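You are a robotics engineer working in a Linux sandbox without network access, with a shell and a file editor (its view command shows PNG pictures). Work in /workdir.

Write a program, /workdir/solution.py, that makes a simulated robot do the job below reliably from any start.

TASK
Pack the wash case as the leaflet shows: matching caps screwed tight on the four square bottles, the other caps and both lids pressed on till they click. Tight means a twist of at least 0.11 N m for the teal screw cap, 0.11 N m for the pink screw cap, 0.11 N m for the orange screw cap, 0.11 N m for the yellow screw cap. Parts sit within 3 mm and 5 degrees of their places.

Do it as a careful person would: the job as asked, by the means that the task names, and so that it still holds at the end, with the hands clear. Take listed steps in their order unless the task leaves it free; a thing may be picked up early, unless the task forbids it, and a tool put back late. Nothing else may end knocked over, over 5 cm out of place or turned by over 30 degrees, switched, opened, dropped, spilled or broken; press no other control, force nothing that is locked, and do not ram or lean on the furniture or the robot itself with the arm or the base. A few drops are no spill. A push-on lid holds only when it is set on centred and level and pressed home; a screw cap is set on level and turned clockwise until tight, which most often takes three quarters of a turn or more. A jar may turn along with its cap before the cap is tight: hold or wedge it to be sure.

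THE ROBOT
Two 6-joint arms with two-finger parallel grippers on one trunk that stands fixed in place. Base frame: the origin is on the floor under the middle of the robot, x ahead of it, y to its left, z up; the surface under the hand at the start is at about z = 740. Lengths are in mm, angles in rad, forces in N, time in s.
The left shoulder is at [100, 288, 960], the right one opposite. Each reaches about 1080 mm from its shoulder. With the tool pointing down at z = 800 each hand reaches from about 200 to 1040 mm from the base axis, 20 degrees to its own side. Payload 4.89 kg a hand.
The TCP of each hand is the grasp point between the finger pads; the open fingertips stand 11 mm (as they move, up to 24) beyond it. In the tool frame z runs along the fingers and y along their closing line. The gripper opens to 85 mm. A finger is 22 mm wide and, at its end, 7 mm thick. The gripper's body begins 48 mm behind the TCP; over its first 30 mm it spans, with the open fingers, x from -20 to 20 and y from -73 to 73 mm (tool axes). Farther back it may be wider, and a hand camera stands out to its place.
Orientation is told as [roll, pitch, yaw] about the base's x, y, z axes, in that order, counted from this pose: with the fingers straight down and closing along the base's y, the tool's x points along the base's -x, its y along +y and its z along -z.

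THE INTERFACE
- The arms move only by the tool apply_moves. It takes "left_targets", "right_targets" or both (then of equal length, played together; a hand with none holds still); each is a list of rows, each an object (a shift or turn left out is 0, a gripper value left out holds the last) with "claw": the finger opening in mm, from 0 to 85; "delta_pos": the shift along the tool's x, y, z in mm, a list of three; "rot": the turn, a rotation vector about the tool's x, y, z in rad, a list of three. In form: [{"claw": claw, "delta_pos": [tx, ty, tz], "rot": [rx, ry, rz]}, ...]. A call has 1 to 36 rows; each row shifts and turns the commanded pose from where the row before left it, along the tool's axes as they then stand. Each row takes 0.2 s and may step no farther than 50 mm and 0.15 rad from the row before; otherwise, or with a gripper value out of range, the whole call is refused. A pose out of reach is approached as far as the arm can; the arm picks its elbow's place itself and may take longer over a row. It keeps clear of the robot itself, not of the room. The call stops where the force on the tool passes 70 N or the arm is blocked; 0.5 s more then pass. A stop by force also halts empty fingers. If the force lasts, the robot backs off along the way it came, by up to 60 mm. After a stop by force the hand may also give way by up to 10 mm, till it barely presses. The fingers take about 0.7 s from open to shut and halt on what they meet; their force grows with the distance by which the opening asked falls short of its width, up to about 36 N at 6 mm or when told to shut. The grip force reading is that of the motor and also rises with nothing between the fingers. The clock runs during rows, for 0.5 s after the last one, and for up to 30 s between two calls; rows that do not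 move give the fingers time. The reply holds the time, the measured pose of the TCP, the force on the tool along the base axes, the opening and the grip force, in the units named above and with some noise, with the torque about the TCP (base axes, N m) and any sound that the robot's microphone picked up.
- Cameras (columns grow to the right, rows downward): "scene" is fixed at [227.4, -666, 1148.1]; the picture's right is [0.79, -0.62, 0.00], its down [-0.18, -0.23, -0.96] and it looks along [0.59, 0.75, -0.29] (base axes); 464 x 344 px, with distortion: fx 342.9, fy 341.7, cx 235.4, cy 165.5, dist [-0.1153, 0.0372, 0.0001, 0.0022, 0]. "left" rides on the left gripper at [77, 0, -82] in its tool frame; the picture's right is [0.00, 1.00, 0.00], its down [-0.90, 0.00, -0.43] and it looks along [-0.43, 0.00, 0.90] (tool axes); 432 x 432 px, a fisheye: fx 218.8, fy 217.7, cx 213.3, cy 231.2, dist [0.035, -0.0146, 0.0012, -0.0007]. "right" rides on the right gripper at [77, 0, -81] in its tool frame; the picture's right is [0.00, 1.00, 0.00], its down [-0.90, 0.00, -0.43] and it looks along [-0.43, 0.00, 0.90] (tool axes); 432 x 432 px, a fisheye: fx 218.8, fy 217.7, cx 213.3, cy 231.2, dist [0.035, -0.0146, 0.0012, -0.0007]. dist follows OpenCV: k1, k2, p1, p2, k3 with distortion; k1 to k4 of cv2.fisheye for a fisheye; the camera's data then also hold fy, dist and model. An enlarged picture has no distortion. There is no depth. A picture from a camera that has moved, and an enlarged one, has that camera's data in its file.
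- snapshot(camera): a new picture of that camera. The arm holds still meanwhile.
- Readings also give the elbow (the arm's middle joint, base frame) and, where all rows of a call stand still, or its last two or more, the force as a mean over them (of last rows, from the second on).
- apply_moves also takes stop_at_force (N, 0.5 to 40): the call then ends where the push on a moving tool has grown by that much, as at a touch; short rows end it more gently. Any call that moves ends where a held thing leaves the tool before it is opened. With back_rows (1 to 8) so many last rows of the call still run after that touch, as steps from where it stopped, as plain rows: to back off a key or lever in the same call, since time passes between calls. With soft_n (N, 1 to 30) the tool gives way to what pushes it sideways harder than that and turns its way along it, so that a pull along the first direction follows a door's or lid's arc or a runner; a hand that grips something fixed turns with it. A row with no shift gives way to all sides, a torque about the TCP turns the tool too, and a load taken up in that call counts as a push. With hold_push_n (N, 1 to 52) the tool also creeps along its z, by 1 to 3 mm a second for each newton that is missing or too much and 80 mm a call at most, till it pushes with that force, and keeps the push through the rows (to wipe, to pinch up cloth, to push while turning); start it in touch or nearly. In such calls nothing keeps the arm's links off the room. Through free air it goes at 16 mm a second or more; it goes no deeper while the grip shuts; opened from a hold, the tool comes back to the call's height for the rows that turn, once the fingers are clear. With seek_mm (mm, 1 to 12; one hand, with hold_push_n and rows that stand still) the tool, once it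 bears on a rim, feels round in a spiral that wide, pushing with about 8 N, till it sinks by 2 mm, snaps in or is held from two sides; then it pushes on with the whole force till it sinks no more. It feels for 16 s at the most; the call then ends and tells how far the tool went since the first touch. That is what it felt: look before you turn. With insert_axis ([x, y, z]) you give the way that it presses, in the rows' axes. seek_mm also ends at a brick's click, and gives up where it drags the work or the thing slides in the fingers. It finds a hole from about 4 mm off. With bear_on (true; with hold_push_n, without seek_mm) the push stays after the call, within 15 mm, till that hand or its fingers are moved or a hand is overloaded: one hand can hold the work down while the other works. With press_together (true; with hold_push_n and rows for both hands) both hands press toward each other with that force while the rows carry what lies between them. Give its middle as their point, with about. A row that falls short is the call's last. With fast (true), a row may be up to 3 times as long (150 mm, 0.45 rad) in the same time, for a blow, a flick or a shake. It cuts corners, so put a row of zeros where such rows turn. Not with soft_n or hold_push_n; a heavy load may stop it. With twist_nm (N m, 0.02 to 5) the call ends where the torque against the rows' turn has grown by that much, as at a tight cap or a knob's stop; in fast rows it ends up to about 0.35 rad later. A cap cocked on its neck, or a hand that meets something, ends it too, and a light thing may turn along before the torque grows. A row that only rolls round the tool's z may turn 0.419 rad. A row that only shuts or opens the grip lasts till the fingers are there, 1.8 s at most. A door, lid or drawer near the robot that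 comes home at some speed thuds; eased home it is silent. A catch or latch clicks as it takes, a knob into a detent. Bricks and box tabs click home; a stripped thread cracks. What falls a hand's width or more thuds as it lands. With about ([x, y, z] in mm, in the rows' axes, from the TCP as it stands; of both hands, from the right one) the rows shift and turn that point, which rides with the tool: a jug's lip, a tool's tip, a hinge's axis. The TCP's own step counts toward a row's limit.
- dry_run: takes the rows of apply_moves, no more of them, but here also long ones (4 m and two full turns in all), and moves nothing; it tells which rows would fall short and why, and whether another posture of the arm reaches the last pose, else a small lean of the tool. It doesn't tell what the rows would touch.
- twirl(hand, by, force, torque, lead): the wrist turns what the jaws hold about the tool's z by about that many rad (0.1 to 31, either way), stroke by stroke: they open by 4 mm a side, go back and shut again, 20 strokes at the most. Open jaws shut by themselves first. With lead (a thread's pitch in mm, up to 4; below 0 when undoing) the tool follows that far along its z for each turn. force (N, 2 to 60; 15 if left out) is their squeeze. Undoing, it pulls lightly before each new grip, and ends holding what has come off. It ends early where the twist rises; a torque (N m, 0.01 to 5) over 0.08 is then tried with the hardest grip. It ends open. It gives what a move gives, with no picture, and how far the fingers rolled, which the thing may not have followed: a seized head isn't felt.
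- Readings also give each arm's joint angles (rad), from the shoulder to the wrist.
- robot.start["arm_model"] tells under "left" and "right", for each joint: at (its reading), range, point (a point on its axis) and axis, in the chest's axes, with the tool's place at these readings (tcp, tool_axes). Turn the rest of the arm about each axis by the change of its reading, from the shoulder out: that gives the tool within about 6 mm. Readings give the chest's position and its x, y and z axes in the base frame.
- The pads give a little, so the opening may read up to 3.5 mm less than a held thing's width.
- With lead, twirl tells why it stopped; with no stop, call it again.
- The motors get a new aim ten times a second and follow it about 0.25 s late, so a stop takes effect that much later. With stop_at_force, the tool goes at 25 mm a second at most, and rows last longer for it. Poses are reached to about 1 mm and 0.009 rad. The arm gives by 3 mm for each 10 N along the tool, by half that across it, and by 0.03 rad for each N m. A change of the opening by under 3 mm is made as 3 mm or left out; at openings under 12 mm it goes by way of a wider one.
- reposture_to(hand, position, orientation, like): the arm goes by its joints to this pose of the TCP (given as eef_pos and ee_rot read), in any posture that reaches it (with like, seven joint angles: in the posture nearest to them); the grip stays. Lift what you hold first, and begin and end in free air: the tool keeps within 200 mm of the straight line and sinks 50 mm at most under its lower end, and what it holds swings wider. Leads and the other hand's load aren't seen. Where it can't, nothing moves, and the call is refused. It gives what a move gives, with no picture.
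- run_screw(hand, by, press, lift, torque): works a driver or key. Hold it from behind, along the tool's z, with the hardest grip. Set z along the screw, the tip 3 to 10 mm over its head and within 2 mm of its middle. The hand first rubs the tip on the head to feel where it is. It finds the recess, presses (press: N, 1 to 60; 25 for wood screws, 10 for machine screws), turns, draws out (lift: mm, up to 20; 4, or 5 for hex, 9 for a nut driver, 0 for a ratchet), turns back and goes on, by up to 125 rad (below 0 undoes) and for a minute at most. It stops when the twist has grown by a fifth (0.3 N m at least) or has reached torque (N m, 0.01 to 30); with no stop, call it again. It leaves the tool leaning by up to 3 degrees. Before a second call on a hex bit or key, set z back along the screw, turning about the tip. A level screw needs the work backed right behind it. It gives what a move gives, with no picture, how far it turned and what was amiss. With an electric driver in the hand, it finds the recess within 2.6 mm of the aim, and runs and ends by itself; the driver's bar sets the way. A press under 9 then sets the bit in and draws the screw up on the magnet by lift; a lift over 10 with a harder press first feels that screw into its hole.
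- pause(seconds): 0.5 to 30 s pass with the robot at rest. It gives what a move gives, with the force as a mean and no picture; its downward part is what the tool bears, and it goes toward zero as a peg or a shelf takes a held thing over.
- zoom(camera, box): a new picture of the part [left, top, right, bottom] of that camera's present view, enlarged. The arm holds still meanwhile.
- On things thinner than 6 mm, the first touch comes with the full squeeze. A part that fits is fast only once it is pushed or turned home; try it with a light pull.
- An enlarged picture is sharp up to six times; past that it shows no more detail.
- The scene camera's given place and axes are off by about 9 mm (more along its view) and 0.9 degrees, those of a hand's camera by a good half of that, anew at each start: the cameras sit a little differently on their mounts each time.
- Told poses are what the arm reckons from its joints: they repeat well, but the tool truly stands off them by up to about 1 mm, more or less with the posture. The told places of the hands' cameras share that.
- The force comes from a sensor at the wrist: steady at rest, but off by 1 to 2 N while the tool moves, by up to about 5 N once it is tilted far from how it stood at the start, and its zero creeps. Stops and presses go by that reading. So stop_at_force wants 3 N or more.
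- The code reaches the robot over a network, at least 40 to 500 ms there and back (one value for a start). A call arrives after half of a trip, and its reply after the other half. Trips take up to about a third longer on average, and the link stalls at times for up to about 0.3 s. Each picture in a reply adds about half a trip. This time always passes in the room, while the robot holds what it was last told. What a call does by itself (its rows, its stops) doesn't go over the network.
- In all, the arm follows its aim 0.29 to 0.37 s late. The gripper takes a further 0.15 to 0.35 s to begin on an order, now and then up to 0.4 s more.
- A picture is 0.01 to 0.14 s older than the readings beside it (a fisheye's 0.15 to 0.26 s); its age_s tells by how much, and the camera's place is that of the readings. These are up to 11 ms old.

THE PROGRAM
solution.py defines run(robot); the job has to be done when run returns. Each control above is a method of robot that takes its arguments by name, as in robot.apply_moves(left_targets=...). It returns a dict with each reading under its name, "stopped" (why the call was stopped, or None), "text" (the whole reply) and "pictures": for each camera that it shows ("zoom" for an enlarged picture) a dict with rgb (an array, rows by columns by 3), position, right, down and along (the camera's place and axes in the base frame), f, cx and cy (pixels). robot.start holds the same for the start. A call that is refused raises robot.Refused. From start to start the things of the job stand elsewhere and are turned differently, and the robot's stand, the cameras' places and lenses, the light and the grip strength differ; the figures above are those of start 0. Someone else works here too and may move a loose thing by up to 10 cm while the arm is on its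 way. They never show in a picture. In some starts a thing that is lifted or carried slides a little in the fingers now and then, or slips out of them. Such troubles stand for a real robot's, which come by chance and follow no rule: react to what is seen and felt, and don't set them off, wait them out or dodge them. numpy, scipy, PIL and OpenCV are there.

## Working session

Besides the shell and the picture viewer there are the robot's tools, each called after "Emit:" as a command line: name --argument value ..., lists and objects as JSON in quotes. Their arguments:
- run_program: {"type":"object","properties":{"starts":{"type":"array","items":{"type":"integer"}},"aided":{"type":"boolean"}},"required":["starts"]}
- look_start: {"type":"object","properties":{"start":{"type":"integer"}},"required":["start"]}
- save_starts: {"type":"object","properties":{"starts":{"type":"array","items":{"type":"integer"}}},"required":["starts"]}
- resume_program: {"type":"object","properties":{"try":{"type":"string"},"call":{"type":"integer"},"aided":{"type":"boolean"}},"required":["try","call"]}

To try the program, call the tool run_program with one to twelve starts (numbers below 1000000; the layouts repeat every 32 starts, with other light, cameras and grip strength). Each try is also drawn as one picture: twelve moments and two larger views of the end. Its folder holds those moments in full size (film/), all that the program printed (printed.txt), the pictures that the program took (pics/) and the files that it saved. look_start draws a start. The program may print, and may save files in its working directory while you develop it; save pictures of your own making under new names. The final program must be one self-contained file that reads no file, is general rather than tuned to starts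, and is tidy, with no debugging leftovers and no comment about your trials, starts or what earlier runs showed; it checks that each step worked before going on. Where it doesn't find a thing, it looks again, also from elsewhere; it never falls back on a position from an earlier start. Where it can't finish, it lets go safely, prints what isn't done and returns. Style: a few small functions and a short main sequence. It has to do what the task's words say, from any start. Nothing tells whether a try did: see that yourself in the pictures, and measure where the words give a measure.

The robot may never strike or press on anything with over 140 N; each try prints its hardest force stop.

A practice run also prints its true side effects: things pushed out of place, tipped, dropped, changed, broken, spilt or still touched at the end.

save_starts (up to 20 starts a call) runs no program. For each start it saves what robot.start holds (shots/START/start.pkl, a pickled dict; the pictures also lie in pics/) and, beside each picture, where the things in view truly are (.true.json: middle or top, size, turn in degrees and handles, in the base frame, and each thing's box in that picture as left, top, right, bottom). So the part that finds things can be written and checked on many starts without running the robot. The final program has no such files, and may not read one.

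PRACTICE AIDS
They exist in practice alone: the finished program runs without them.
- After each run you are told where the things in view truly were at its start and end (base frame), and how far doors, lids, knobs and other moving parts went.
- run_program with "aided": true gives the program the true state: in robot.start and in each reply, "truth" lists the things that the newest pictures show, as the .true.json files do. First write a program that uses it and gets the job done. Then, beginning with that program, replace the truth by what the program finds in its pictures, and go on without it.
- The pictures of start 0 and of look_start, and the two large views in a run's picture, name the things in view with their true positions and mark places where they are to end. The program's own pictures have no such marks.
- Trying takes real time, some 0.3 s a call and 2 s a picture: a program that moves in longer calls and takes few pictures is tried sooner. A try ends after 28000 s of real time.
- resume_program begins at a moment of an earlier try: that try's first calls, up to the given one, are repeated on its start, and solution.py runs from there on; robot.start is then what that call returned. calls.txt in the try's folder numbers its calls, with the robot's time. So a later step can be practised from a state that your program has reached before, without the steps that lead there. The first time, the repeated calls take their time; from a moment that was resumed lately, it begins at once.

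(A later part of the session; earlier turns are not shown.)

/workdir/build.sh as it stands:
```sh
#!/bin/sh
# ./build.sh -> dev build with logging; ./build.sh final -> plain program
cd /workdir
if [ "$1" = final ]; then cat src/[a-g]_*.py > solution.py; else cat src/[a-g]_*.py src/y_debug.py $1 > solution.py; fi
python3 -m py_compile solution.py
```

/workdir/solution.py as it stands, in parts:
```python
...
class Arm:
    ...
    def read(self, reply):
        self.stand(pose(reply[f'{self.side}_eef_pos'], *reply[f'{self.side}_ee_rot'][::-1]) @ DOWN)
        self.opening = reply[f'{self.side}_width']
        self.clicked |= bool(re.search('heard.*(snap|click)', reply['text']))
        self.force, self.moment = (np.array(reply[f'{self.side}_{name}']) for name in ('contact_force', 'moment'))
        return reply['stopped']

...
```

```bash
cd /workdir; cat src/g_work.py src/y_debug.py
```

```text
# ---------------------------------------------------------------- choosing what to do

SPARES = 9, 4, -4  # how much wider than a part the fingers are reckoned; with the last they brush a neighbour aside


def best_target(scene, side, part, grip, targets, later=0):
    """(effort, target) for the easiest of the part's target poses; later is the effort that each brings after it."""
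    costs = later + reaching(side, np.array(targets) @ grip, width(part, grip) + 8, *scene.obstacles(part),
                             moved(inv(grip), part.corners))
    return costs.min(), targets[costs.argmin()]


def suits(part, grip):
    """Whether the part can be made fast from that grip; caps need a hand that stands square."""
    lean = np.arccos(np.clip(-grip[2, 2], -1, 1))
    if part.fixing == 'screw':
        return lean < 0.04 and norm(grip[:2, 3]) < 2
    return lean < (MOST_TILT if part.fixing == 'pocket' else 0.2)


def best_home(scene, side, part, grip):
    """(effort, target) for putting the part into the case from that grip."""
    if not suits(part, grip):
        return np.inf, None
    return best_target(scene, side, part, grip, turned(scene.case.pose @ part.place, part.repeats))


def free_spots(scene, part):
    """Clear places on the table, near the part, from which an upright hand can take it home."""
    grip = pose((0, 0, part.tips + fingertip(30))) @ DOWN
    sides = [side for side in SIDES if best_home(scene, side, part, grip)[0] < 12] or SIDES
    spots = lattice((420, -250, TABLE), (870, 470, TABLE), 30)
    gaps = np.min([thing.distance(spots + (0, 0, 10)) for thing in scene.things(part)], 0) - part.radius
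    costs = np.min([strain(side, np.array([pose(spot + (0, 0, 160)) @ DOWN for spot in spots])) for side in sides], 0)
    costs += np.maximum(70 - gaps, 0) / 10 + norm(spots - part.centre, axis=1) / 200
    good = (spots[index] for index in np.argsort(costs) if np.isfinite(costs[index]) and gaps[index] > 15
            and any(best_target(scene, side, part, grip, turned(pose(spots[index]), 8))[0] < 4 for side in sides))
    return [spot for _, spot in zip(range(10), good)]


def best_rest(scene, side, part, grip, spots):
    """(effort, target) for setting the part down on one of the spots, if possible so that it suits the next grip."""
    if not spots:
        return np.inf, None
    up, later = best_up(grip), 0
    targets = [target for spot in spots for target in turned(pose(spot) @ resting(part, up), 12)]
    if up[2] < 0.9:
        later = np.min([reaching(hand, np.array(targets) @ after, width(part, after) + 9, *scene.obstacles(part))
                        for after in grips(part, up) if best_up(after)[2] > up[2] + 0.5 for hand in SIDES], 0)
    return best_target(scene, side, part, grip, targets, np.minimum(later, 25))


def pick_options(scene, part, spare):
    """(effort, side, grip) for each way to take the part with so much spare between the fingers, the easiest first."""
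    choices, options = list(grips(part, part.pose[2, :3], spare < SPARES[0])), []
    for side, across in product(SIDES, {round(width(part, grip)) for grip in choices}):
        chosen = [grip for grip in choices if round(width(part, grip)) == across]
        tools, (things, ground) = part.pose @ np.array(chosen), scene.obstacles(part)
        costs = reaching(side, tools, across + spare, things, ground)
        above = np.array([overhead(tool) for tool in tools])
        costs += np.maximum(hindrance(tools, part.centre, things), hindrance(above, part.centre, things))
        costs += repetition(tools, part.tried)
        options += [(cost, side, grip) for cost, grip in zip(costs, chosen) if np.isfinite(cost)]
    return sorted(options, key=lambda option: option[0])


def within_reach(scene, part):
    return any(pick_options(scene, part, spare) for spare in SPARES)


def easiest(part, options, setting_down):
    """(side, grip) of the option that is easiest together with the effort setting_down(side, grip), or None."""
    best, choice, tried = np.inf, None, set()
    for cost, side, grip in options:
        kind = side, round(width(part, grip)), *np.round(best_up(grip) @ grip[:3, :3], 1)
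        if cost < best and kind not in tried:
            tried.add(kind)
            total = cost + setting_down(side, grip)
            if total < best:
                best, choice = total, (side, grip)
    return choice


def choose_grip(scene, part):
    """(side, grip, spare) for the way home; else to a spot where the part is more upright; else to any clear spot."""
    for spare in SPARES:
        options = pick_options(scene, part, spare)
        choice = easiest(part, options, lambda side, grip: best_home(scene, side, part, grip)[0])
        spots = [] if choice else free_spots(scene, part)
        for some in [option for option in options if best_up(option[2])[2] > min(part.pose[2, 2] + 0.2, 0.9)], options:
            choice = choice or easiest(part, some, lambda side, grip: best_rest(scene, side, part, grip, spots)[0])
        if choice:
            return *choice, spare
    raise Trouble('no hand can get at it')


# ---------------------------------------------------------------- handling

MOST_TROUBLES = 12
TIGHT = 0.16  # N m; 0.11 is asked for


def take(scene, part):
    """Closes the fingers of the best placed arm on the part, looking at it on the way down; returns that arm."""
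    side, grip, spare = choose_grip(scene, part)
    arm, across = scene.use(side), width(part, grip)
    part.tried.append(part.pose @ grip)
    scene.travel(arm, overhead(part.pose @ grip), 85)
    look_at(scene, arm, part, 6)
    arm.claw(across + max(spare, 5))
    over = moved(part.pose, part.corners)[:, 2].max() + fingertip(across) + 8 - (part.pose @ grip)[2, 3]
    arm.lower(raised(part.pose @ grip, over))
    look_at(scene, arm, part, 3)
    arm.lower(raised(part.pose @ grip, over / 2))
    arm.lower(part.pose @ grip)
    arm.claw(0)
    if not -4.5 < arm.opening - across < 2:
        raise Trouble('the fingers did not close on it')
    look_at_grip(scene, arm, part, grip)
    return arm


def pick_up(scene, part):
    """Lifts the part clear of all else and returns the arm that carries it."""
    arm = take(scene, part)
    arm.load = part
    arm.move(overhead(arm.pose, arm.carried()))
    return arm


def release(arm):
    """Opens the fingers a little and draws the hand straight up."""
    part, arm.load = arm.load, None
    arm.claw(arm.opening + 8 if part is None else width(part, arm.grip) + 8)
    arm.move(overhead(arm.pose))


def set_aside(scene, arm):
    """Sets the load down on a clear spot of the table."""
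    part = arm.load
    cost, target = best_rest(scene, arm.side, part, arm.grip, free_spots(scene, part))
    if not np.isfinite(cost):
        raise Trouble('there is no room to set it down')
    scene.travel(arm, overhead(target @ arm.grip, arm.carried()))
    with suppress(Trouble):
        look_in_hand(scene, arm)
    if not arm.feel(raised(target @ arm.grip, 8)):
        arm.feel(raised(target @ arm.grip, -4), 3, 1.5)
    release(arm)
    part.pose = target


def make_room(scene, part):
    """Sets aside the nearest loose part that keeps the hands from this one."""
    loose = [other for other in scene.unpacked() if other is not part and other.pose is not None]
    for other in sorted(loose, key=lambda other: other.distance(part.centre))[:3]:
        place, other.pose = other.pose, None
        in_the_way, other.pose = within_reach(scene, part), place
        if in_the_way and within_reach(scene, other):
            make_sure(scene, other)
            set_aside(scene, pick_up(scene, other))
            return


def bring_over(scene, arm):
    """Carries the load over its place and returns the pose that it is to get in the case, or None."""
    part = arm.load
    for _ in range(3):
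        cost, target = best_home(scene, arm.side, part, arm.grip)
        if not np.isfinite(cost):
            return None
        place = inv(scene.case.pose) @ target
        scene.travel(arm, overhead(target @ arm.grip, arm.carried()))
        view = look_in_hand(scene, arm, [moved(scene.case.pose, scene.case.corners)])
        if not look_at_case(scene, view):
            search_case(scene, arm)
        elif suits(part, arm.grip):
            return place
    raise Trouble('the case does not stay in its place')


def sink(arm, z, bears):
    """Lowers the load till it bears, at last feeling for the way in; tells whether it got to within bears of z."""
    for force, seeking in (6, False), (10, False), (6, True):
        if seeking:
            arm.play([{}] * 4, hold_push_n=8, seek_mm=3, insert_axis=(-arm.pose[2, :3]).tolist())
        touched = arm.feel(at_height(arm.pose, z - 10), force, 2.5)
        if arm.clicked or arm.pose[2, 3] - z < bears:
            return touched
    return False


def insert(scene, arm, place):
    """Lowers the load into its pocket or onto its neck till it bears."""
    part = arm.load
    part.brought, arm.clicked = True, False
    below = scene.packed() if part is scene.lid else [part.host or scene.case]
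    depth = max(thing.pose[2, 3] + thing.height for thing in below) - TABLE - place[2, 3]
    for _ in range(3):
        arm.lower(raised(scene.case.pose @ place @ arm.grip, depth + 22))
        if not look_at_case(scene, look_in_hand(scene, arm, [surroundings(scene.case.pose @ place, depth)])):
            raise Trouble('the case has moved')
        goal = scene.case.pose @ place @ arm.grip
        arm.lower(raised(goal, depth + 12))
        arm.lower(raised(goal, depth + 4))
        if sink(arm, goal[2, 3], BEARS[part.fixing]):
            return
        arm.move(raised(arm.pose, 4), at_height(arm.pose, goal[2, 3] + depth + 15))
    raise Trouble('it does not go in')


def screw(scene, arm, cap):
    """Runs the cap down its thread, and then turns it in small steps till the wrist reads the twist that it needs."""
    stopped = arm.read(arm.robot.twirl(hand=arm.side, by=25, force=25, torque=TIGHT, lead=4))
    if not stopped or arm.opening < width(cap, arm.grip):
        raise Trouble('it does not take hold')
    down = (scene.case.pose @ cap.place @ arm.grip)[2, 3] + 1
    back = min(posture(arm.side, arm.pose[None])[2][0] + 2, 0)  # room for the last joint to turn on
    arm.lower(at_height(arm.pose, down) @ pose(yaw=back))
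    unloaded = arm.moment[2]
    arm.claw(0)
    arm.play([{'rot': [0, 0, 0.008]}] * 30, twist_nm=TIGHT / 2)
    for step in np.geomspace(0.005, 0.05, 30):
        arm.play([{'rot': [0, 0, step]}, {}, {}])
        if arm.moment[2] - unloaded > TIGHT:
            return
    raise Trouble('it does not get tight')


def push(arm):
    """Presses harder and harder, unless the hand slides down, and eases off; tells whether a click was heard."""
    floor = arm.pose[2, 3] - 4
    for _ in range(20):
        if arm.clicked or arm.force[2] > 45 or arm.pose[2, 3] < floor:
            break
        arm.play([{'delta_pos': (-2 * arm.pose[2, :3]).tolist()}, {}, {}])
    arm.play([{}] * 8, hold_push_n=4)
    return arm.clicked


def press(scene, arm, part):
    """Presses a cap or lid home: in the grip, and where that is too weak with the shut fingertips on its top."""
    part.packed = push(arm)
    release(arm)
    if not part.packed:
        top = moved(scene.case.pose @ part.place, (0, 0, part.height + fingertip(0)))
        tool = pose(top, coordinates(arm.side, arm.pose)[5]) @ DOWN
        arm.move(overhead(tool), opening=0)
        arm.lower(raised(tool, 12))
        part.packed = arm.feel(raised(tool, -5), shift=2.5) and push(arm)
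        arm.move(overhead(arm.pose))
    if not part.packed:
        raise Trouble('it does not click')


def set_in(scene, part):
    """Sets the part on its place, by way of the table if it has to be turned or passed to the other hand."""
    make_sure(scene, part)
    if not within_reach(scene, part):
        make_room(scene, part)
    for _ in range(6):
        arm = pick_up(scene, part)
        place = bring_over(scene, arm)
        if place is not None:
            insert(scene, arm, place)
            arm.load = None
            return arm
        set_aside(scene, arm)
    raise Trouble('no grip on it will do')


def pack(scene, part):
    """Sets the part on its place and makes it fast; a screw cap that is on its neck already stays there."""
    there = part.brought and lies_at_home(scene, part)
    arm = take(scene, part) if there and part.fixing == 'screw' else set_in(scene, part)
    if part.fixing == 'snap':
        press(scene, arm, part)
    else:
        if part.fixing == 'screw':
            screw(scene, arm, part)
        release(arm)
        if offset_from_home(scene, arm, part, SEEN / 2) > 3:
            raise Trouble('it does not sit in its place')
        part.packed = True
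    scene.follow_case()


def let_go(scene):
    """Sets down what a hand holds and draws both hands up."""
    for arm in scene.arms.values():
        if arm.load:
            arm.load.facing_known = not arm.load.hollow
            arm.move(overhead(arm.pose, arm.carried(), 1))
            set_aside(scene, arm)
        elif arm.pose[2, 3] < SAFE + 40:
            release(arm)


# ---------------------------------------------------------------- the job

def run(robot):
    scene = Scene(robot)
    for _ in range(MOST_TROUBLES):
        try:
            let_go(scene)
            survey(scene)
            for part in scene.unpacked():
                pack(scene, part)
            break
        except (Trouble, robot.Refused) as trouble:
            print(f'{next(iter(scene.unpacked()), scene.lid).name}: {trouble}')
    with suppress(Trouble, robot.Refused):
        let_go(scene)
        for arm in scene.arms.values():
            scene.travel(arm, arm.rest, 85)
    left = [part.name for part in scene.unpacked()]
    print('Not done: ' + ', '.join(left) if left else 'The wash case is packed.')


# ================================================================ DEBUG (not in the final program)
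import pickle, time, traceback, sys
np.set_printoptions(suppress=True, precision=2, linewidth=200)
LOG, T0, TAG, SC = [], time.time(), ['start'], []
OUT = open('log.txt', 'w')
def say(*a):
    print('%4.0f' % (time.time() - T0), *a, file=OUT, flush=True)
_view = Arm.view
def _logged_view(self, picture):
    view = _view(self, picture)
    LOG.append(dict(tag=TAG[0], hand=self.side, pic=picture, pose=(self.pose[:3, 3], self.pose[:3, :3]), width=self.opening,
                    mount=self.camera.mount.copy(), wood=self.camera.wood.copy(), grip=self.grip, load=self.load and self.load.name,
                    things={t.name: t.pose for t in SC[0].things()}, fits=[]))
    view.entry, view.n = LOG[-1], len(LOG) - 1
    return view
Arm.view = _logged_view
_init = Scene.__init__
def _logged_init(self, robot):
    _init(self, robot); SC.append(self)
Scene.__init__ = _logged_init
_fit = fit
def fit(thing, views, slack, others=(), reach=5.0, axes=np.eye(4), calibrate=False):
    before = thing.pose; c = thing.centre
    q = _fit(thing, views, slack, others, reach, axes, calibrate)
    who = sys._getframe(1).f_code.co_name
    if who == 'check': who = sys._getframe(2).f_code.co_name
    if who == '<genexpr>': say('   view q=%.2f' % q); return q
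    if who not in ('agreement', 'best_guess') or sys._getframe(2).f_code.co_name == 'stays' and q < 0.5:
        turn = Rotation.from_matrix(thing.pose[:3, :3] @ before[:3, :3].T).as_rotvec()
        say('   FIT', who, thing.name, '#%d' % views[-1].n, 'q=%.2f' % q, 'd', (thing.centre - c) @ axes[:3, :3], 'deg', np.degrees(turn @ axes[:3, :3]), 'at', thing.centre.round(1))
        views[-1].entry['fits'].append((who, thing.name, before, thing.pose, q))
    return q
_hollowness = hollowness
def hollowness(view, cap, z):
    h = _hollowness(view, cap, z); say('   hollow', z, round(float(h), 2)); return h
_read = Arm.read
def _logged_read(self, reply):
    stopped = _read(self, reply)
    who = [f.name for f in traceback.extract_stack()[:-1] if f.name not in ('play', '<module>', '_run', 'run', 'wrapper', 'pack')][-2:]
    extra = [l for l in reply['text'].splitlines() if l and not l.startswith(('left_', 'right_', 'time_s', 'chest', 'left joints', 'right joints'))]
    self.n = getattr(SC[0], 'n', 0) if SC else 0
    if stopped or 'heard' in reply['text'] or 'short' in reply['text'] or set(who) & {'screw', 'press', 'push', 'sink'}:
        say('  ', '>'.join(who), 't=%.1f' % reply['time_s'], self.side[0], self.pose[:3, 3], 'w', self.opening, 'F', self.force, 'Mz', self.moment[2], '|', ' '.join(extra)[:300])
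    return stopped
Arm.read = _logged_read
def _traced(name):
    f = globals()[name]
    def wrapper(*a, **k):
        part = [x for x in a if isinstance(x, Part)]
        if name in ('pack', 'survey'):
            TAG[0] = part[0].name if part else name
        say('==' if name in ('pack', 'survey') else ' -', name, *[p.name for p in part])
        try:
            r = f(*a, **k)
        except Trouble as e:
            if name in ('pack', 'survey', 'let_go'): say('!! TROUBLE', TAG[0], e)
            raise
        if name == 'choose_grip': say('   grip', r[0], r[2], r[1][:3, 3], 'fingers', r[1][:3, 2], 'yaw', coordinates(r[0], part[0].pose @ r[1])[3:], 'axis', part[0].pose[:3, 2])
        if name == 'survey': say('   mounts', [np.r_[a.camera.mount[:3, 3], 1000 * Rotation.from_matrix(a.camera.mount[:3, :3]).as_rotvec()] for a in SC[0].arms.values()])
        if name == 'survey': say('   found', [(p.name, None if p.pose is None else p.centre.round().astype(int).tolist()) for p in SC[0].parts if not p.packed], 'case', SC[0].case.centre)
        return r
    globals()[name] = wrapper
for _n in 'pack survey let_go choose_grip set_aside search_case find_open_end lies_at_home examine make_room'.split():
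    _traced(_n)
_lie = settle_pose
def settle_pose(scene, part, views):
    views[-1].entry['guesses'] = part.name, list(part.guesses), [v.n for v in views], part.pose
    share = _lie(scene, part, views); place = part.pose
    views[-1].entry['fits'].append(('examine', part.name, place, place, share))
    say('   EXAMINE', part.name, '#%d' % views[-1].n, len(part.guesses), 'guesses q=%.2f' % share, moved(place, part.middle), 'axis', place[:3, 2], 'up', place[2, :3], 'true', views[-1].entry.get('truth', {}).get(NAMES.get(part.name, part.name)))
    return share
NAMES = {'toothbrush': 'travel toothbrush', 'green tube cap': 'green toothbrush cap'}
_zoom = Arm.zoom
def _truth_zoom(self, points):
    robot, seen = self.robot, {}
    class Spy:
        def zoom(_, **k):
            reply = robot.zoom(**k); seen.update({t['name']: t for t in reply.get('truth', [])}); return reply
    self.robot = Spy()
    try: view = _zoom(self, points)
    finally: self.robot = robot
    view.entry['truth'] = seen
    return view
Arm.zoom = _truth_zoom
MOST_TROUBLES = 8
_run = run
def run(robot):
    try:
        _run(robot)
    except Exception:
        traceback.print_exc(); say('!! CRASH', traceback.format_exc())
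    scene = SC[0]
    pickle.dump(LOG + [dict(tag='end', poses={t.name: t.pose for t in scene.things()}, t={t['name']: t for t in robot.start.get('truth', [])},
                            cams={s: (a.camera.mount, a.camera.wood) for s, a in scene.arms.items()})], open('log.pkl', 'wb'))
    say('END')
```

```bash
cd /workdir; cp -r src src_031; ./build.sh final; wc -l solution.py; awk 'length>120{print FILENAME": "FNR": "length}' solution.py
python3 - <<'E'
import ast, re, collections
src=open('/workdir/solution.py').read()
tree=ast.parse(src)
loads=collections.Counter()
for n in ast.walk(tree):
    if isinstance(n,ast.Name) and isinstance(n.ctx,ast.Load): loads[n.id]+=1
    if isinstance(n,ast.Attribute) and isinstance(n.ctx,ast.Load): loads[n.attr]+=1
defs=[]
for n in ast.walk(tree):
    if isinstance(n,(ast.FunctionDef,ast.ClassDef)): defs.append(n.name)
    if isinstance(n,ast.Name) and isinstance(n.ctx,ast.Store): defs.append(n.id)
    if isinstance(n,ast.Attribute) and isinstance(n.ctx,ast.Store): defs.append(n.attr)
    if isinstance(n,ast.alias): defs.append(n.asname or n.name)
print('never loaded:',sorted({d for d in defs if not loads[d]}))
for f in ast.walk(tree):
    if isinstance(f,ast.FunctionDef):
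        used={n.id for n in ast.walk(f) if isinstance(n,ast.Name) and isinstance(n.ctx,ast.Load)}
        st={n.id for n in ast.walk(f) if isinstance(n,ast.Name) and isinstance(n.ctx,ast.Store)}|{a.arg for a in f.args.args}
        un=st-used-{'_','self'}
        if un: print(f.name,'unused',un)
print('longest', sorted([(f.end_lineno-f.lineno+1,f.name) for f in ast.walk(tree) if isinstance(f,ast.FunctionDef)])[-6:])
print(re.findall(r'open\(|pickle|truth|debug|TODO|start \d|trial',src))
E
grep -n "print(" solution.py
```

```text
1649 solution.py
never loaded: ['_', 'run']
probes unused {'rest'}
longest [(18, 'visible_edges'), (19, 'nearest_edges'), (26, 'survey'), (27, 'grips'), (31, 'fit'), (37, 'parts_in_order')]
[]
489:    def footprint(self, things, margin):
1071:    taken = top.footprint(scene.things(scene.clutter), 6) | ~top.tabletop() | (top.xs < 360)[:, None]
1072:    priors = {0: -2 * taken - 0.6 * top.footprint([scene.clutter] * (scene.clutter.pose is not None), 0)}
1074:        foam = top.footprint([scene.case], 0) & ~top.footprint(scene.packed(), 4)
1083:        priors |= dict.fromkeys(range(12, 97, 12), np.where(top.footprint([scene.case], 130), -0.2, -2))
1643:            print(f'{next(iter(scene.unpacked()), scene.lid).name}: {trouble}')
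1649:    print('Not done: ' + ', '.join(left) if left else 'The wash case is packed.')
```

Emit:
run_program --starts '[206,207,208,209,210,211,212,213,214,215,216,217]' --aided false

```text
start 206: the program ran to its end; ended at 1250 s after 523 calls; force stops 0; side effects: none; picture: runs/032_start206/film.png
truly, at the start (base frame, mm): wash case middle [665.0, -10.0, 754.0], turned -90.0 degrees; shampoo bottle middle [918.0, 245.0, 776.0], turned 155.0 degrees; conditioner bottle middle [922.0, 310.0, 776.0], turned 58.0 degrees; shower gel bottle middle [675.0, 279.0, 776.0], turned -87.0 degrees; lotion bottle middle [532.0, 105.0, 776.0], turned 79.0 degrees; spray bottle middle [416.0, 147.0, 777.0], turned -138.0 degrees; cream pot middle [590.0, 281.0, 762.0], turned 172.0 degrees; travel toothbrush middle [767.0, 335.0, 785.0], turned -93.0 degrees; lip balm middle [780.0, 136.0, 771.0], turned -54.0 degrees; soap case middle [677.0, 385.0, 769.0], turned -10.0 degrees; teal screw cap middle [571.0, 205.0, 749.0], turned 159.0 degrees; pink screw cap middle [640.0, 191.0, 749.0], turned 44.0 degrees; orange screw cap middle [770.0, -9.0, 749.0], turned -23.0 degrees; yellow screw cap middle [833.0, 257.0, 749.0], turned 53.0 degrees; purple spray cap middle [819.0, -102.0, 753.0], turned 68.0 degrees; white pot lid middle [712.0, 196.0, 747.0], turned 149.0 degrees
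truly, at the end (base frame, mm): wash case middle [665.0, -10.0, 754.0], turned -90.0 degrees; shampoo bottle middle [695.0, 77.0, 782.0], turned 87.0 degrees; conditioner bottle middle [695.0, 19.0, 782.0], turned -3.0 degrees; shower gel bottle middle [695.0, -39.0, 782.0], turned 177.0 degrees; lotion bottle middle [694.0, -97.0, 782.0], turned -3.0 degrees; spray bottle middle [634.0, 88.0, 783.0], turned -169.0 degrees; cream pot middle [633.0, 31.0, 768.0], turned 125.0 degrees; travel toothbrush middle [633.0, -20.0, 791.0], turned 161.0 degrees; lip balm middle [632.0, -61.0, 777.0], turned 21.0 degrees; soap case middle [632.0, -107.0, 775.0], turned -91.0 degrees; teal screw cap middle [695.0, 77.0, 815.0], turned 172.0 degrees; pink screw cap middle [695.0, 19.0, 815.0], turned -3.0 degrees; orange screw cap middle [695.0, -39.0, 815.0], turned 19.0 degrees; yellow screw cap middle [694.0, -97.0, 815.0], turned -7.0 degrees; purple spray cap middle [634.0, 88.0, 813.0], turned 108.0 degrees; white pot lid middle [633.0, 31.0, 790.0], turned 104.0 degrees
clear lid: the part slipped out of the fingers
The wash case is packed.

start 207: the program ran to its end; ended at 1202 s after 523 calls; force stops 0; side effects: none; picture: runs/032_start207/film.png
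truly, at the start (base frame, mm): wash case middle [695.0, -52.0, 754.0], turned -96.0 degrees; shampoo bottle middle [879.0, 247.0, 776.0], turned -122.0 degrees; conditioner bottle middle [897.0, 434.0, 776.0], turned 101.0 degrees; shower gel bottle middle [825.0, -56.0, 776.0], turned -134.0 degrees; lotion bottle middle [671.0, 195.0, 776.0], turned 124.0 degrees; spray bottle middle [942.0, 245.0, 777.0], turned 61.0 degrees; cream pot middle [743.0, 210.0, 762.0], turned 149.0 degrees; travel toothbrush middle [800.0, 231.0, 785.0], turned -109.0 degrees; lip balm middle [963.0, 151.0, 771.0], turned -77.0 degrees; soap case middle [811.0, 333.0, 769.0], turned -140.0 degrees; teal screw cap middle [908.0, -181.0, 749.0], turned -6.0 degrees; pink screw cap middle [647.0, 279.0, 749.0], turned -161.0 degrees; orange screw cap middle [863.0, 188.0, 749.0], turned -113.0 degrees; yellow screw cap middle [903.0, -89.0, 749.0], turned 130.0 degrees; purple spray cap middle [825.0, -161.0, 753.0], turned 47.0 degrees; white pot lid middle [903.0, 54.0, 747.0], turned 129.0 degrees
truly, at the end (base frame, mm): wash case middle [696.0, -52.0, 754.0], turned -97.0 degrees; shampoo bottle middle [736.0, 31.0, 782.0], turned -99.0 degrees; conditioner bottle middle [729.0, -27.0, 782.0], turned -100.0 degrees; shower gel bottle middle [722.0, -85.0, 782.0], turned -100.0 degrees; lotion bottle middle [714.0, -142.0, 782.0], turned 170.0 degrees; spray bottle middle [677.0, 49.0, 783.0], turned 21.0 degrees; cream pot middle [670.0, -7.0, 768.0], turned 96.0 degrees; travel toothbrush middle [663.0, -58.0, 791.0], turned -128.0 degrees; lip balm middle [657.0, -100.0, 777.0], turned 21.0 degrees; soap case middle [652.0, -144.0, 775.0], turned -98.0 degrees; teal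 screw cap middle [736.0, 31.0, 815.0], turned 90.0 degrees; pink screw cap middle [729.0, -27.0, 815.0], turned 117.0 degrees; orange screw cap middle [722.0, -85.0, 815.0], turned 180.0 degrees; yellow screw cap middle [714.0, -142.0, 815.0], turned -29.0 degrees; purple spray cap middle [677.0, 49.0, 813.0], turned 85.0 degrees; white pot lid middle [670.0, -7.0, 790.0], turned -89.0 degrees
The wash case is packed.

start 208: the program ran to its end; ended at 1196 s after 542 calls; force stops 0; side effects: none; picture: runs/032_start208/film.png
truly, at the start (base frame, mm): wash case middle [592.0, 20.0, 754.0], turned -18.0 degrees; shampoo bottle middle [635.0, 431.0, 776.0], turned -47.0 degrees; conditioner bottle middle [702.0, 320.0, 776.0], turned 53.0 degrees; shower gel bottle middle [471.0, 208.0, 776.0], turned 92.0 degrees; lotion bottle middle [740.0, 427.0, 776.0], turned -161.0 degrees; spray bottle middle [538.0, 158.0, 777.0], turned -94.0 degrees; cream pot middle [670.0, 170.0, 762.0], turned 5.0 degrees; travel toothbrush middle [743.0, 375.0, 785.0], turned -110.0 degrees; lip balm middle [684.0, 228.0, 771.0], turned 39.0 degrees; soap case middle [804.0, 394.0, 769.0], turned 35.0 degrees; teal screw cap middle [696.0, -116.0, 749.0], turned 66.0 degrees; pink screw cap middle [994.0, 288.0, 749.0], turned 57.0 degrees; orange screw cap middle [895.0, -6.0, 749.0], turned 129.0 degrees; yellow screw cap middle [833.0, -99.0, 749.0], turned -145.0 degrees; purple spray cap middle [804.0, -16.0, 753.0], turned -97.0 degrees; white pot lid middle [879.0, 140.0, 747.0], turned 164.0 degrees
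truly, at the end (base frame, mm): wash case middle [592.0, 19.0, 754.0], turned -19.0 degrees; shampoo bottle middle [520.0, 76.0, 782.0], turned -22.0 degrees; conditioner bottle middle [575.0, 57.0, 782.0], turned -22.0 degrees; shower gel bottle middle [629.0, 37.0, 782.0], turned 68.0 degrees; lotion bottle middle [684.0, 18.0, 782.0], turned -112.0 degrees; spray bottle middle [489.0, 21.0, 783.0], turned -112.0 degrees; cream pot middle [542.0, 3.0, 768.0], turned -89.0 degrees; travel toothbrush middle [591.0, -15.0, 791.0], turned 142.0 degrees; lip balm middle [631.0, -30.0, 777.0], turned -10.0 degrees; soap case middle [672.0, -44.0, 775.0], turned -19.0 degrees; teal screw cap middle [520.0, 76.0, 815.0], turned -9.0 degrees; pink screw cap middle [575.0, 57.0, 815.0], turned -138.0 degrees; orange screw cap middle [629.0, 37.0, 815.0], turned -38.0 degrees; yellow screw cap middle [684.0, 18.0, 815.0], turned -148.0 degrees; purple spray cap middle [489.0, 21.0, 813.0], turned -101.0 degrees; white pot lid middle [542.0, 3.0, 790.0], turned -177.0 degrees
The wash case is packed.

start 209: the program ran to its end; ended at 1123 s after 509 calls; force stops 0; side effects: none; picture: runs/032_start209/film.png
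truly, at the start (base frame, mm): wash case middle [566.0, -56.0, 754.0], turned -81.0 degrees; shampoo bottle middle [680.0, 157.0, 776.0], turned 151.0 degrees; conditioner bottle middle [690.0, 448.0, 776.0], turned -76.0 degrees; shower gel bottle middle [700.0, 334.0, 776.0], turned -159.0 degrees; lotion bottle middle [889.0, 182.0, 776.0], turned 73.0 degrees; spray bottle middle [771.0, 354.0, 777.0], turned 7.0 degrees; cream pot middle [796.0, 37.0, 762.0], turned -143.0 degrees; travel toothbrush middle [872.0, 340.0, 785.0], turned -107.0 degrees; lip balm middle [464.0, 347.0, 771.0], turned -96.0 degrees; soap case middle [858.0, -163.0, 769.0], turned 28.0 degrees; teal screw cap middle [862.0, 34.0, 749.0], turned -33.0 degrees; pink screw cap middle [700.0, 77.0, 749.0], turned -66.0 degrees; orange screw cap middle [796.0, -62.0, 749.0], turned -85.0 degrees; yellow screw cap middle [702.0, -187.0, 749.0], turned -96.0 degrees; purple spray cap middle [748.0, -46.0, 753.0], turned -89.0 degrees; white pot lid middle [829.0, 147.0, 747.0], turned -3.0 degrees
truly, at the end (base frame, mm): wash case middle [566.0, -55.0, 754.0], turned -81.0 degrees; shampoo bottle middle [581.0, 35.0, 782.0], turned -173.0 degrees; conditioner bottle middle [591.0, -22.0, 782.0], turned -83.0 degrees; shower gel bottle middle [600.0, -79.0, 782.0], turned 97.0 degrees; lotion bottle middle [609.0, -137.0, 782.0], turned 7.0 degrees; spray bottle middle [518.0, 37.0, 783.0], turned -28.0 degrees; cream pot middle [528.0, -19.0, 768.0], turned -163.0 degrees; travel toothbrush middle [535.0, -70.0, 791.0], turned -113.0 degrees; lip balm middle [542.0, -111.0, 777.0], turned 140.0 degrees; soap case middle [549.0, -157.0, 775.0], turned 99.0 degrees; teal screw cap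 middle [581.0, 35.0, 815.0], turned -71.0 degrees; pink screw cap middle [591.0, -22.0, 815.0], turned -101.0 degrees; orange screw cap middle [600.0, -79.0, 815.0], turned -29.0 degrees; yellow screw cap middle [609.0, -137.0, 815.0], turned 19.0 degrees; purple spray cap middle [518.0, 37.0, 813.0], turned -125.0 degrees; white pot lid middle [528.0, -19.0, 790.0], turned -38.0 degrees
The wash case is packed.

start 210: the program ran to its end; ended at 1474 s after 569 calls; force stops 0; side effects: none; picture: runs/032_start210/film.png
truly, at the start (base frame, mm): wash case middle [765.0, 40.0, 754.0], turned -90.0 degrees; shampoo bottle middle [692.0, 247.0, 776.0], turned 89.0 degrees; conditioner bottle middle [667.0, 348.0, 776.0], turned 43.0 degrees; shower gel bottle middle [548.0, 146.0, 776.0], turned 65.0 degrees; lotion bottle middle [788.0, 236.0, 776.0], turned -90.0 degrees; spray bottle middle [946.0, 197.0, 777.0], turned 98.0 degrees; cream pot middle [803.0, 469.0, 762.0], turned -37.0 degrees; travel toothbrush middle [846.0, 268.0, 785.0], turned -61.0 degrees; lip balm middle [858.0, 372.0, 771.0], turned 179.0 degrees; soap case middle [752.0, 310.0, 769.0], turned -2.0 degrees; teal screw cap middle [859.0, -153.0, 749.0], turned -164.0 degrees; pink screw cap middle [918.0, 89.0, 749.0], turned -47.0 degrees; orange screw cap middle [895.0, 26.0, 749.0], turned 26.0 degrees; yellow screw cap middle [923.0, -62.0, 749.0], turned 61.0 degrees; purple spray cap middle [918.0, -118.0, 753.0], turned -98.0 degrees; white pot lid middle [611.0, -2.0, 747.0], turned 104.0 degrees
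truly, at the end (base frame, mm): wash case middle [764.0, 40.0, 754.0], turned -92.0 degrees; shampoo bottle middle [796.0, 127.0, 782.0], turned 87.0 degrees; conditioner bottle middle [795.0, 69.0, 782.0], turned -94.0 degrees; shower gel bottle middle [793.0, 11.0, 782.0], turned -4.0 degrees; lotion bottle middle [791.0, -47.0, 782.0], turned 176.0 degrees; spray bottle middle [734.0, 139.0, 783.0], turned 66.0 degrees; cream pot middle [732.0, 83.0, 768.0], turned 171.0 degrees; travel toothbrush middle [732.0, 31.0, 791.0], turned -78.0 degrees; lip balm middle [730.0, -11.0, 777.0], turned 73.0 degrees; soap case middle [730.0, -56.0, 775.0], turned -91.0 degrees; teal screw cap middle [796.0, 127.0, 815.0], turned -106.0 degrees; pink screw cap middle [795.0, 69.0, 815.0], turned 104.0 degrees; orange screw cap middle [793.0, 11.0, 815.0], turned -113.0 degrees; yellow screw cap middle [791.0, -47.0, 815.0], turned -107.0 degrees; purple spray cap middle [734.0, 139.0, 813.0], turned 96.0 degrees; white pot lid middle [732.0, 83.0, 790.0], turned 73.0 degrees
The wash case is packed.

start 211: the program ran to its end; ended at 1206 s after 496 calls; force stops 0; side effects: none; picture: runs/032_start211/film.png
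truly, at the start (base frame, mm): wash case middle [627.0, -56.0, 754.0], turned -92.0 degrees; shampoo bottle middle [733.0, 266.0, 776.0], turned -155.0 degrees; conditioner bottle middle [649.0, 290.0, 776.0], turned -81.0 degrees; shower gel bottle middle [517.0, 409.0, 776.0], turned -38.0 degrees; lotion bottle middle [758.0, 118.0, 776.0], turned -174.0 degrees; spray bottle middle [902.0, 279.0, 777.0], turned -115.0 degrees; cream pot middle [739.0, 200.0, 762.0], turned -154.0 degrees; travel toothbrush middle [682.0, 342.0, 785.0], turned -106.0 degrees; lip balm middle [602.0, 249.0, 771.0], turned -111.0 degrees; soap case middle [441.0, 114.0, 769.0], turned 47.0 degrees; teal screw cap middle [760.0, -7.0, 749.0], turned 54.0 degrees; pink screw cap middle [784.0, 406.0, 749.0], turned -35.0 degrees; orange screw cap middle [770.0, -123.0, 749.0], turned 102.0 degrees; yellow screw cap middle [818.0, 262.0, 749.0], turned -146.0 degrees; purple spray cap middle [851.0, -6.0, 753.0], turned -84.0 degrees; white pot lid middle [807.0, 174.0, 747.0], turned 94.0 degrees
truly, at the end (base frame, mm): wash case middle [626.0, -56.0, 754.0], turned -91.0 degrees; shampoo bottle middle [657.0, 30.0, 782.0], turned -93.0 degrees; conditioner bottle middle [656.0, -28.0, 782.0], turned -93.0 degrees; shower gel bottle middle [655.0, -86.0, 782.0], turned 177.0 degrees; lotion bottle middle [654.0, -143.0, 782.0], turned 86.0 degrees; spray bottle middle [596.0, 43.0, 783.0], turned -161.0 degrees; cream pot middle [595.0, -14.0, 768.0], turned -104.0 degrees; travel toothbrush middle [594.0, -65.0, 791.0], turned -123.0 degrees; lip balm middle [593.0, -108.0, 777.0], turned 127.0 degrees; soap case middle [592.0, -152.0, 775.0], turned 89.0 degrees; teal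 screw cap middle [657.0, 30.0, 815.0], turned 96.0 degrees; pink screw cap middle [656.0, -28.0, 815.0], turned -112.0 degrees; orange screw cap middle [655.0, -86.0, 815.0], turned 143.0 degrees; yellow screw cap middle [654.0, -143.0, 815.0], turned 150.0 degrees; purple spray cap middle [596.0, 43.0, 813.0], turned -41.0 degrees; white pot lid middle [595.0, -14.0, 790.0], turned 47.0 degrees
The wash case is packed.

start 212: the program ran to its end; ended at 1153 s after 538 calls; force stops 0; side effects: none; picture: runs/032_start212/film.png
truly, at the start (base frame, mm): wash case middle [682.0, 32.0, 754.0], turned -85.0 degrees; shampoo bottle middle [476.0, 274.0, 776.0], turned -19.0 degrees; conditioner bottle middle [695.0, 302.0, 776.0], turned -176.0 degrees; shower gel bottle middle [833.0, 215.0, 776.0], turned -94.0 degrees; lotion bottle middle [569.0, 209.0, 776.0], turned -17.0 degrees; spray bottle middle [633.0, 331.0, 777.0], turned 162.0 degrees; cream pot middle [903.0, 368.0, 762.0], turned -62.0 degrees; travel toothbrush middle [770.0, 393.0, 785.0], turned -106.0 degrees; lip balm middle [653.0, 256.0, 771.0], turned -145.0 degrees; soap case middle [711.0, 227.0, 769.0], turned 108.0 degrees; teal screw cap middle [796.0, -47.0, 749.0], turned 34.0 degrees; pink screw cap middle [696.0, 524.0, 749.0], turned -177.0 degrees; orange screw cap middle [841.0, -242.0, 749.0], turned -85.0 degrees; yellow screw cap middle [797.0, 56.0, 749.0], turned -74.0 degrees; purple spray cap middle [559.0, 36.0, 753.0], turned 43.0 degrees; white pot lid middle [834.0, 298.0, 747.0], turned 147.0 degrees
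truly, at the end (base frame, mm): wash case middle [681.0, 32.0, 754.0], turned -84.0 degrees; shampoo bottle middle [703.0, 122.0, 782.0], turned 3.0 degrees; conditioner bottle middle [708.0, 64.0, 782.0], turned 93.0 degrees; shower gel bottle middle [714.0, 6.0, 782.0], turned -177.0 degrees; lotion bottle middle [720.0, -52.0, 782.0], turned -87.0 degrees; spray bottle middle [640.0, 126.0, 783.0], turned 123.0 degrees; cream pot middle [646.0, 71.0, 768.0], turned -101.0 degrees; travel toothbrush middle [651.0, 20.0, 791.0], turned -130.0 degrees; lip balm middle [655.0, -22.0, 777.0], turned 100.0 degrees; soap case middle [659.0, -68.0, 775.0], turned 95.0 degrees; teal screw cap middle [703.0, 122.0, 815.0], turned 99.0 degrees; pink screw cap middle [708.0, 64.0, 815.0], turned 175.0 degrees; orange screw cap middle [714.0, 6.0, 815.0], turned 69.0 degrees; yellow screw cap middle [720.0, -52.0, 815.0], turned -114.0 degrees; purple spray cap middle [640.0, 126.0, 813.0], turned 63.0 degrees; white pot lid middle [646.0, 71.0, 790.0], turned 93.0 degrees
clear lid: it is not where it was seen
The wash case is packed.

start 213: the program ran to its end; ended at 1201 s after 530 calls; force stops 0; side effects: none; picture: runs/032_start213/film.png
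truly, at the start (base frame, mm): wash case middle [724.0, -43.0, 754.0], turned 81.0 degrees; shampoo bottle middle [702.0, 261.0, 776.0], turned 127.0 degrees; conditioner bottle middle [541.0, 151.0, 776.0], turned 135.0 degrees; shower gel bottle middle [770.0, 304.0, 776.0], turned 145.0 degrees; lotion bottle middle [932.0, 290.0, 776.0], turned 41.0 degrees; spray bottle middle [524.0, 428.0, 777.0], turned -102.0 degrees; cream pot middle [597.0, 340.0, 762.0], turned 176.0 degrees; travel toothbrush middle [868.0, 314.0, 785.0], turned -111.0 degrees; lip balm middle [553.0, -7.0, 771.0], turned -59.0 degrees; soap case middle [646.0, 143.0, 769.0], turned -113.0 degrees; teal screw cap middle [861.0, 66.0, 749.0], turned -84.0 degrees; pink screw cap middle [726.0, 467.0, 749.0], turned 61.0 degrees; orange screw cap middle [842.0, -181.0, 749.0], turned -110.0 degrees; yellow screw cap middle [881.0, 125.0, 749.0], turned 175.0 degrees; purple spray cap middle [870.0, 228.0, 753.0], turned 89.0 degrees; white pot lid middle [878.0, -95.0, 747.0], turned 9.0 degrees
truly, at the end (base frame, mm): wash case middle [722.0, -43.0, 754.0], turned 80.0 degrees; shampoo bottle middle [678.0, -124.0, 782.0], turned 79.0 degrees; conditioner bottle middle [687.0, -67.0, 782.0], turned 168.0 degrees; shower gel bottle middle [697.0, -9.0, 782.0], turned 78.0 degrees; lotion bottle middle [707.0, 48.0, 782.0], turned -12.0 degrees; spray bottle middle [737.0, -145.0, 783.0], turned 86.0 degrees; cream pot middle [747.0, -90.0, 768.0], turned 122.0 degrees; travel toothbrush middle [756.0, -38.0, 791.0], turned -136.0 degrees; lip balm middle [762.0, 2.0, 777.0], turned -39.0 degrees; soap case middle [770.0, 47.0, 775.0], turned -100.0 degrees; teal screw cap middle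 [678.0, -124.0, 815.0], turned -141.0 degrees; pink screw cap middle [687.0, -67.0, 815.0], turned 47.0 degrees; orange screw cap middle [697.0, -9.0, 815.0], turned -62.0 degrees; yellow screw cap middle [707.0, 48.0, 815.0], turned 117.0 degrees; purple spray cap middle [737.0, -145.0, 813.0], turned 34.0 degrees; white pot lid middle [747.0, -90.0, 790.0], turned 104.0 degrees
The wash case is packed.

start 214: the program ran to its end; ended at 1395 s after 585 calls; force stops 0; side effects: none; picture: runs/032_start214/film.png
truly, at the start (base frame, mm): wash case middle [753.0, 5.0, 754.0], turned 82.0 degrees; shampoo bottle middle [781.0, 403.0, 776.0], turned -75.0 degrees; conditioner bottle middle [653.0, 214.0, 776.0], turned 179.0 degrees; shower gel bottle middle [755.0, 487.0, 776.0], turned 148.0 degrees; lotion bottle middle [851.0, 430.0, 776.0], turned -178.0 degrees; spray bottle middle [713.0, 248.0, 777.0], turned 31.0 degrees; cream pot middle [699.0, 378.0, 762.0], turned 171.0 degrees; travel toothbrush middle [956.0, 369.0, 785.0], turned -78.0 degrees; lip balm middle [858.0, 243.0, 771.0], turned -10.0 degrees; soap case middle [655.0, 473.0, 769.0], turned 43.0 degrees; teal screw cap middle [927.0, 218.0, 749.0], turned 140.0 degrees; pink screw cap middle [1017.0, 318.0, 749.0], turned 12.0 degrees; orange screw cap middle [633.0, 76.0, 749.0], turned -36.0 degrees; yellow screw cap middle [725.0, 194.0, 749.0], turned 65.0 degrees; purple spray cap middle [898.0, -81.0, 753.0], turned 175.0 degrees; white pot lid middle [904.0, 79.0, 747.0], turned 71.0 degrees
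truly, at the end (base frame, mm): wash case middle [753.0, 5.0, 754.0], turned 82.0 degrees; shampoo bottle middle [712.0, -78.0, 782.0], turned -100.0 degrees; conditioner bottle middle [720.0, -20.0, 782.0], turned 80.0 degrees; shower gel bottle middle [727.0, 37.0, 782.0], turned 170.0 degrees; lotion bottle middle [735.0, 95.0, 782.0], turned 80.0 degrees; spray bottle middle [772.0, -96.0, 783.0], turned -21.0 degrees; cream pot middle [780.0, -41.0, 768.0], turned 109.0 degrees; travel toothbrush middle [786.0, 11.0, 791.0], turned -96.0 degrees; lip balm middle [792.0, 52.0, 777.0], turned -3.0 degrees; soap case middle [798.0, 97.0, 775.0], turned 82.0 degrees; teal screw cap middle [712.0, -78.0, 815.0], turned 72.0 degrees; pink screw cap middle [720.0, -20.0, 815.0], turned -42.0 degrees; orange screw cap middle [727.0, 37.0, 815.0], turned -15.0 degrees; yellow screw cap middle [735.0, 95.0, 815.0], turned -110.0 degrees; purple spray cap middle [772.0, -96.0, 813.0], turned 4.0 degrees; white pot lid middle [780.0, -41.0, 790.0], turned -144.0 degrees
The wash case is packed.

start 215: the program ran to its end; ended at 1254 s after 587 calls; force stops 0; side effects: none; picture: runs/032_start215/film.png
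truly, at the start (base frame, mm): wash case middle [733.0, 87.0, 754.0], turned -92.0 degrees; shampoo bottle middle [916.0, 373.0, 776.0], turned 8.0 degrees; conditioner bottle middle [587.0, 11.0, 776.0], turned 96.0 degrees; shower gel bottle middle [524.0, 310.0, 776.0], turned 102.0 degrees; lotion bottle middle [802.0, 292.0, 776.0], turned 3.0 degrees; spray bottle middle [753.0, 344.0, 777.0], turned 78.0 degrees; cream pot middle [655.0, 381.0, 762.0], turned -38.0 degrees; travel toothbrush middle [814.0, 471.0, 785.0], turned -63.0 degrees; lip balm middle [901.0, 111.0, 771.0], turned 7.0 degrees; soap case middle [718.0, 463.0, 769.0], turned -145.0 degrees; teal screw cap middle [863.0, -94.0, 749.0], turned -144.0 degrees; pink screw cap middle [851.0, 32.0, 749.0], turned 104.0 degrees; orange screw cap middle [575.0, 249.0, 749.0], turned -180.0 degrees; yellow screw cap middle [835.0, 342.0, 749.0], turned -19.0 degrees; purple spray cap middle [751.0, -78.0, 753.0], turned 107.0 degrees; white pot lid middle [867.0, 236.0, 747.0], turned 143.0 degrees
truly, at the end (base frame, mm): wash case middle [734.0, 88.0, 754.0], turned -93.0 degrees; shampoo bottle middle [768.0, 173.0, 782.0], turned -5.0 degrees; conditioner bottle middle [765.0, 115.0, 782.0], turned -5.0 degrees; shower gel bottle middle [762.0, 57.0, 782.0], turned -5.0 degrees; lotion bottle middle [759.0, -1.0, 782.0], turned -95.0 degrees; spray bottle middle [707.0, 187.0, 783.0], turned 35.0 degrees; cream pot middle [705.0, 132.0, 768.0], turned -104.0 degrees; travel toothbrush middle [702.0, 80.0, 791.0], turned -96.0 degrees; lip balm middle [699.0, 37.0, 777.0], turned 79.0 degrees; soap case middle [697.0, -8.0, 775.0], turned -93.0 degrees; teal screw cap middle [768.0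, 173.0, 815.0], turned -138.0 degrees; pink screw cap middle [765.0, 115.0, 815.0], turned 54.0 degrees; orange screw cap middle [762.0, 57.0, 815.0], turned 118.0 degrees; yellow screw cap middle [759.0, -1.0, 815.0], turned -79.0 degrees; purple spray cap middle [707.0, 187.0, 813.0], turned -121.0 degrees; white pot lid middle [705.0, 132.0, 790.0], turned 78.0 degrees
soap case: the part slipped out of the fingers
The wash case is packed.

start 216: the program ran to its end; ended at 1118 s after 497 calls; force stops 0; side effects: none; picture: runs/032_start216/film.png
truly, at the start (base frame, mm): wash case middle [654.0, 3.0, 754.0], turned -91.0 degrees; shampoo bottle middle [562.0, 292.0, 776.0], turned 11.0 degrees; conditioner bottle middle [907.0, 325.0, 776.0], turned -152.0 degrees; shower gel bottle middle [471.0, 117.0, 776.0], turned -73.0 degrees; lotion bottle middle [927.0, 255.0, 776.0], turned 133.0 degrees; spray bottle middle [635.0, 328.0, 777.0], turned -2.0 degrees; cream pot middle [657.0, 454.0, 762.0], turned -61.0 degrees; travel toothbrush middle [765.0, 351.0, 785.0], turned -120.0 degrees; lip balm middle [851.0, 341.0, 771.0], turned 109.0 degrees; soap case middle [634.0, 180.0, 769.0], turned 164.0 degrees; teal screw cap middle [820.0, 217.0, 749.0], turned -157.0 degrees; pink screw cap middle [805.0, 91.0, 749.0], turned 177.0 degrees; orange screw cap middle [788.0, -7.0, 749.0], turned 129.0 degrees; yellow screw cap middle [540.0, -95.0, 749.0], turned -68.0 degrees; purple spray cap middle [845.0, -140.0, 753.0], turned -65.0 degrees; white pot lid middle [779.0, -94.0, 747.0], turned 136.0 degrees
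truly, at the end (base frame, mm): wash case middle [660.0, 4.0, 754.0], turned -95.0 degrees; shampoo bottle middle [697.0, 88.0, 782.0], turned -5.0 degrees; conditioner bottle middle [692.0, 30.0, 782.0], turned 175.0 degrees; shower gel bottle middle [687.0, -28.0, 782.0], turned -7.0 degrees; lotion bottle middle [681.0, -86.0, 782.0], turned 84.0 degrees; spray bottle middle [638.0, 105.0, 783.0], turned -53.0 degrees; cream pot middle [631.0, 48.0, 768.0], turned 117.0 degrees; travel toothbrush middle [627.0, -3.0, 791.0], turned -142.0 degrees; lip balm middle [622.0, -46.0, 777.0], turned 163.0 degrees; soap case middle [619.0, -90.0, 775.0], turned 85.0 degrees; teal screw cap middle [697.0, 88.0, 815.0], turned 141.0 degrees; pink screw cap middle [692.0, 30.0, 815.0], turned 130.0 degrees; orange screw cap middle [687.0, -28.0, 815.0], turned 167.0 degrees; yellow screw cap middle [681.0, -86.0, 815.0], turned -102.0 degrees; purple spray cap middle [638.0, 105.0, 813.0], turned -24.0 degrees; white pot lid middle [631.0, 48.0, 790.0], turned -124.0 degrees
The wash case is packed.

start 217: the program ran to its end; ended at 1362 s after 598 calls; force stops 0; side effects: none; picture: runs/032_start217/film.png
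truly, at the start (base frame, mm): wash case middle [765.0, -10.0, 754.0], turned -90.0 degrees; shampoo bottle middle [546.0, 121.0, 776.0], turned -117.0 degrees; conditioner bottle middle [845.0, 199.0, 776.0], turned -30.0 degrees; shower gel bottle middle [510.0, 226.0, 776.0], turned -129.0 degrees; lotion bottle middle [594.0, 390.0, 776.0], turned -29.0 degrees; spray bottle middle [932.0, 26.0, 777.0], turned 19.0 degrees; cream pot middle [1008.0, 340.0, 762.0], turned 17.0 degrees; travel toothbrush middle [851.0, 367.0, 785.0], turned -117.0 degrees; lip balm middle [666.0, 296.0, 771.0], turned -147.0 degrees; soap case middle [662.0, 207.0, 769.0], turned -133.0 degrees; teal screw cap middle [984.0, 221.0, 749.0], turned -65.0 degrees; pink screw cap middle [700.0, 397.0, 749.0], turned -147.0 degrees; orange screw cap middle [588.0, 4.0, 749.0], turned -135.0 degrees; yellow screw cap middle [806.0, 288.0, 749.0], turned -170.0 degrees; purple spray cap middle [895.0, -124.0, 753.0], turned 85.0 degrees; white pot lid middle [899.0, -59.0, 747.0], turned 0.0 degrees
truly, at the end (base frame, mm): wash case middle [764.0, -10.0, 754.0], turned -90.0 degrees; shampoo bottle middle [795.0, 77.0, 782.0], turned -93.0 degrees; conditioner bottle middle [794.0, 19.0, 782.0], turned -92.0 degrees; shower gel bottle middle [794.0, -39.0, 782.0], turned 178.0 degrees; lotion bottle middle [794.0, -97.0, 782.0], turned 87.0 degrees; spray bottle middle [732.0, 88.0, 783.0], turned -13.0 degrees; cream pot middle [733.0, 32.0, 768.0], turned -56.0 degrees; travel toothbrush middle [733.0, -21.0, 791.0], turned -137.0 degrees; lip balm middle [732.0, -63.0, 777.0], turned -87.0 degrees; soap case middle [733.0, -108.0, 775.0], turned -90.0 degrees; teal screw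 cap middle [795.0, 77.0, 815.0], turned 86.0 degrees; pink screw cap middle [794.0, 19.0, 815.0], turned -147.0 degrees; orange screw cap middle [794.0, -39.0, 815.0], turned -107.0 degrees; yellow screw cap middle [794.0, -97.0, 815.0], turned 144.0 degrees; purple spray cap middle [732.0, 88.0, 813.0], turned -107.0 degrees; white pot lid middle [733.0, 32.0, 790.0], turned 120.0 degrees
green tube cap: the part slipped out of the fingers
The wash case is packed.
```

```bash
cd /workdir; ls runs/032_start206 runs/032_start206/film; cat runs/032_start206/printed.txt; tail -5 runs/032_start206/calls.txt | cut -c1-300; ls runs/032_start206/pics | tail -4
```

```text
runs/032_start206:
calls.txt
film
film.png
pics
printed.txt
solution.py

runs/032_start206/film:
00_0s.png
01_38s.png
02_63s.png
03_100s.png
04_151s.png
05_196s.png
06_284s.png
07_406s.png
08_704s.png
09_970s.png
10_1079s.png
11_1250s.png
clear lid: the part slipped out of the fingers
The wash case is packed.
519 1240.4 s apply_moves
520 1242.4 s apply_moves
521 1243.9 s apply_moves
522 1245.4 s apply_moves
523 1249.4 s apply_moves
558_zoom.json
558_zoom.png
560_zoom.json
560_zoom.png
```

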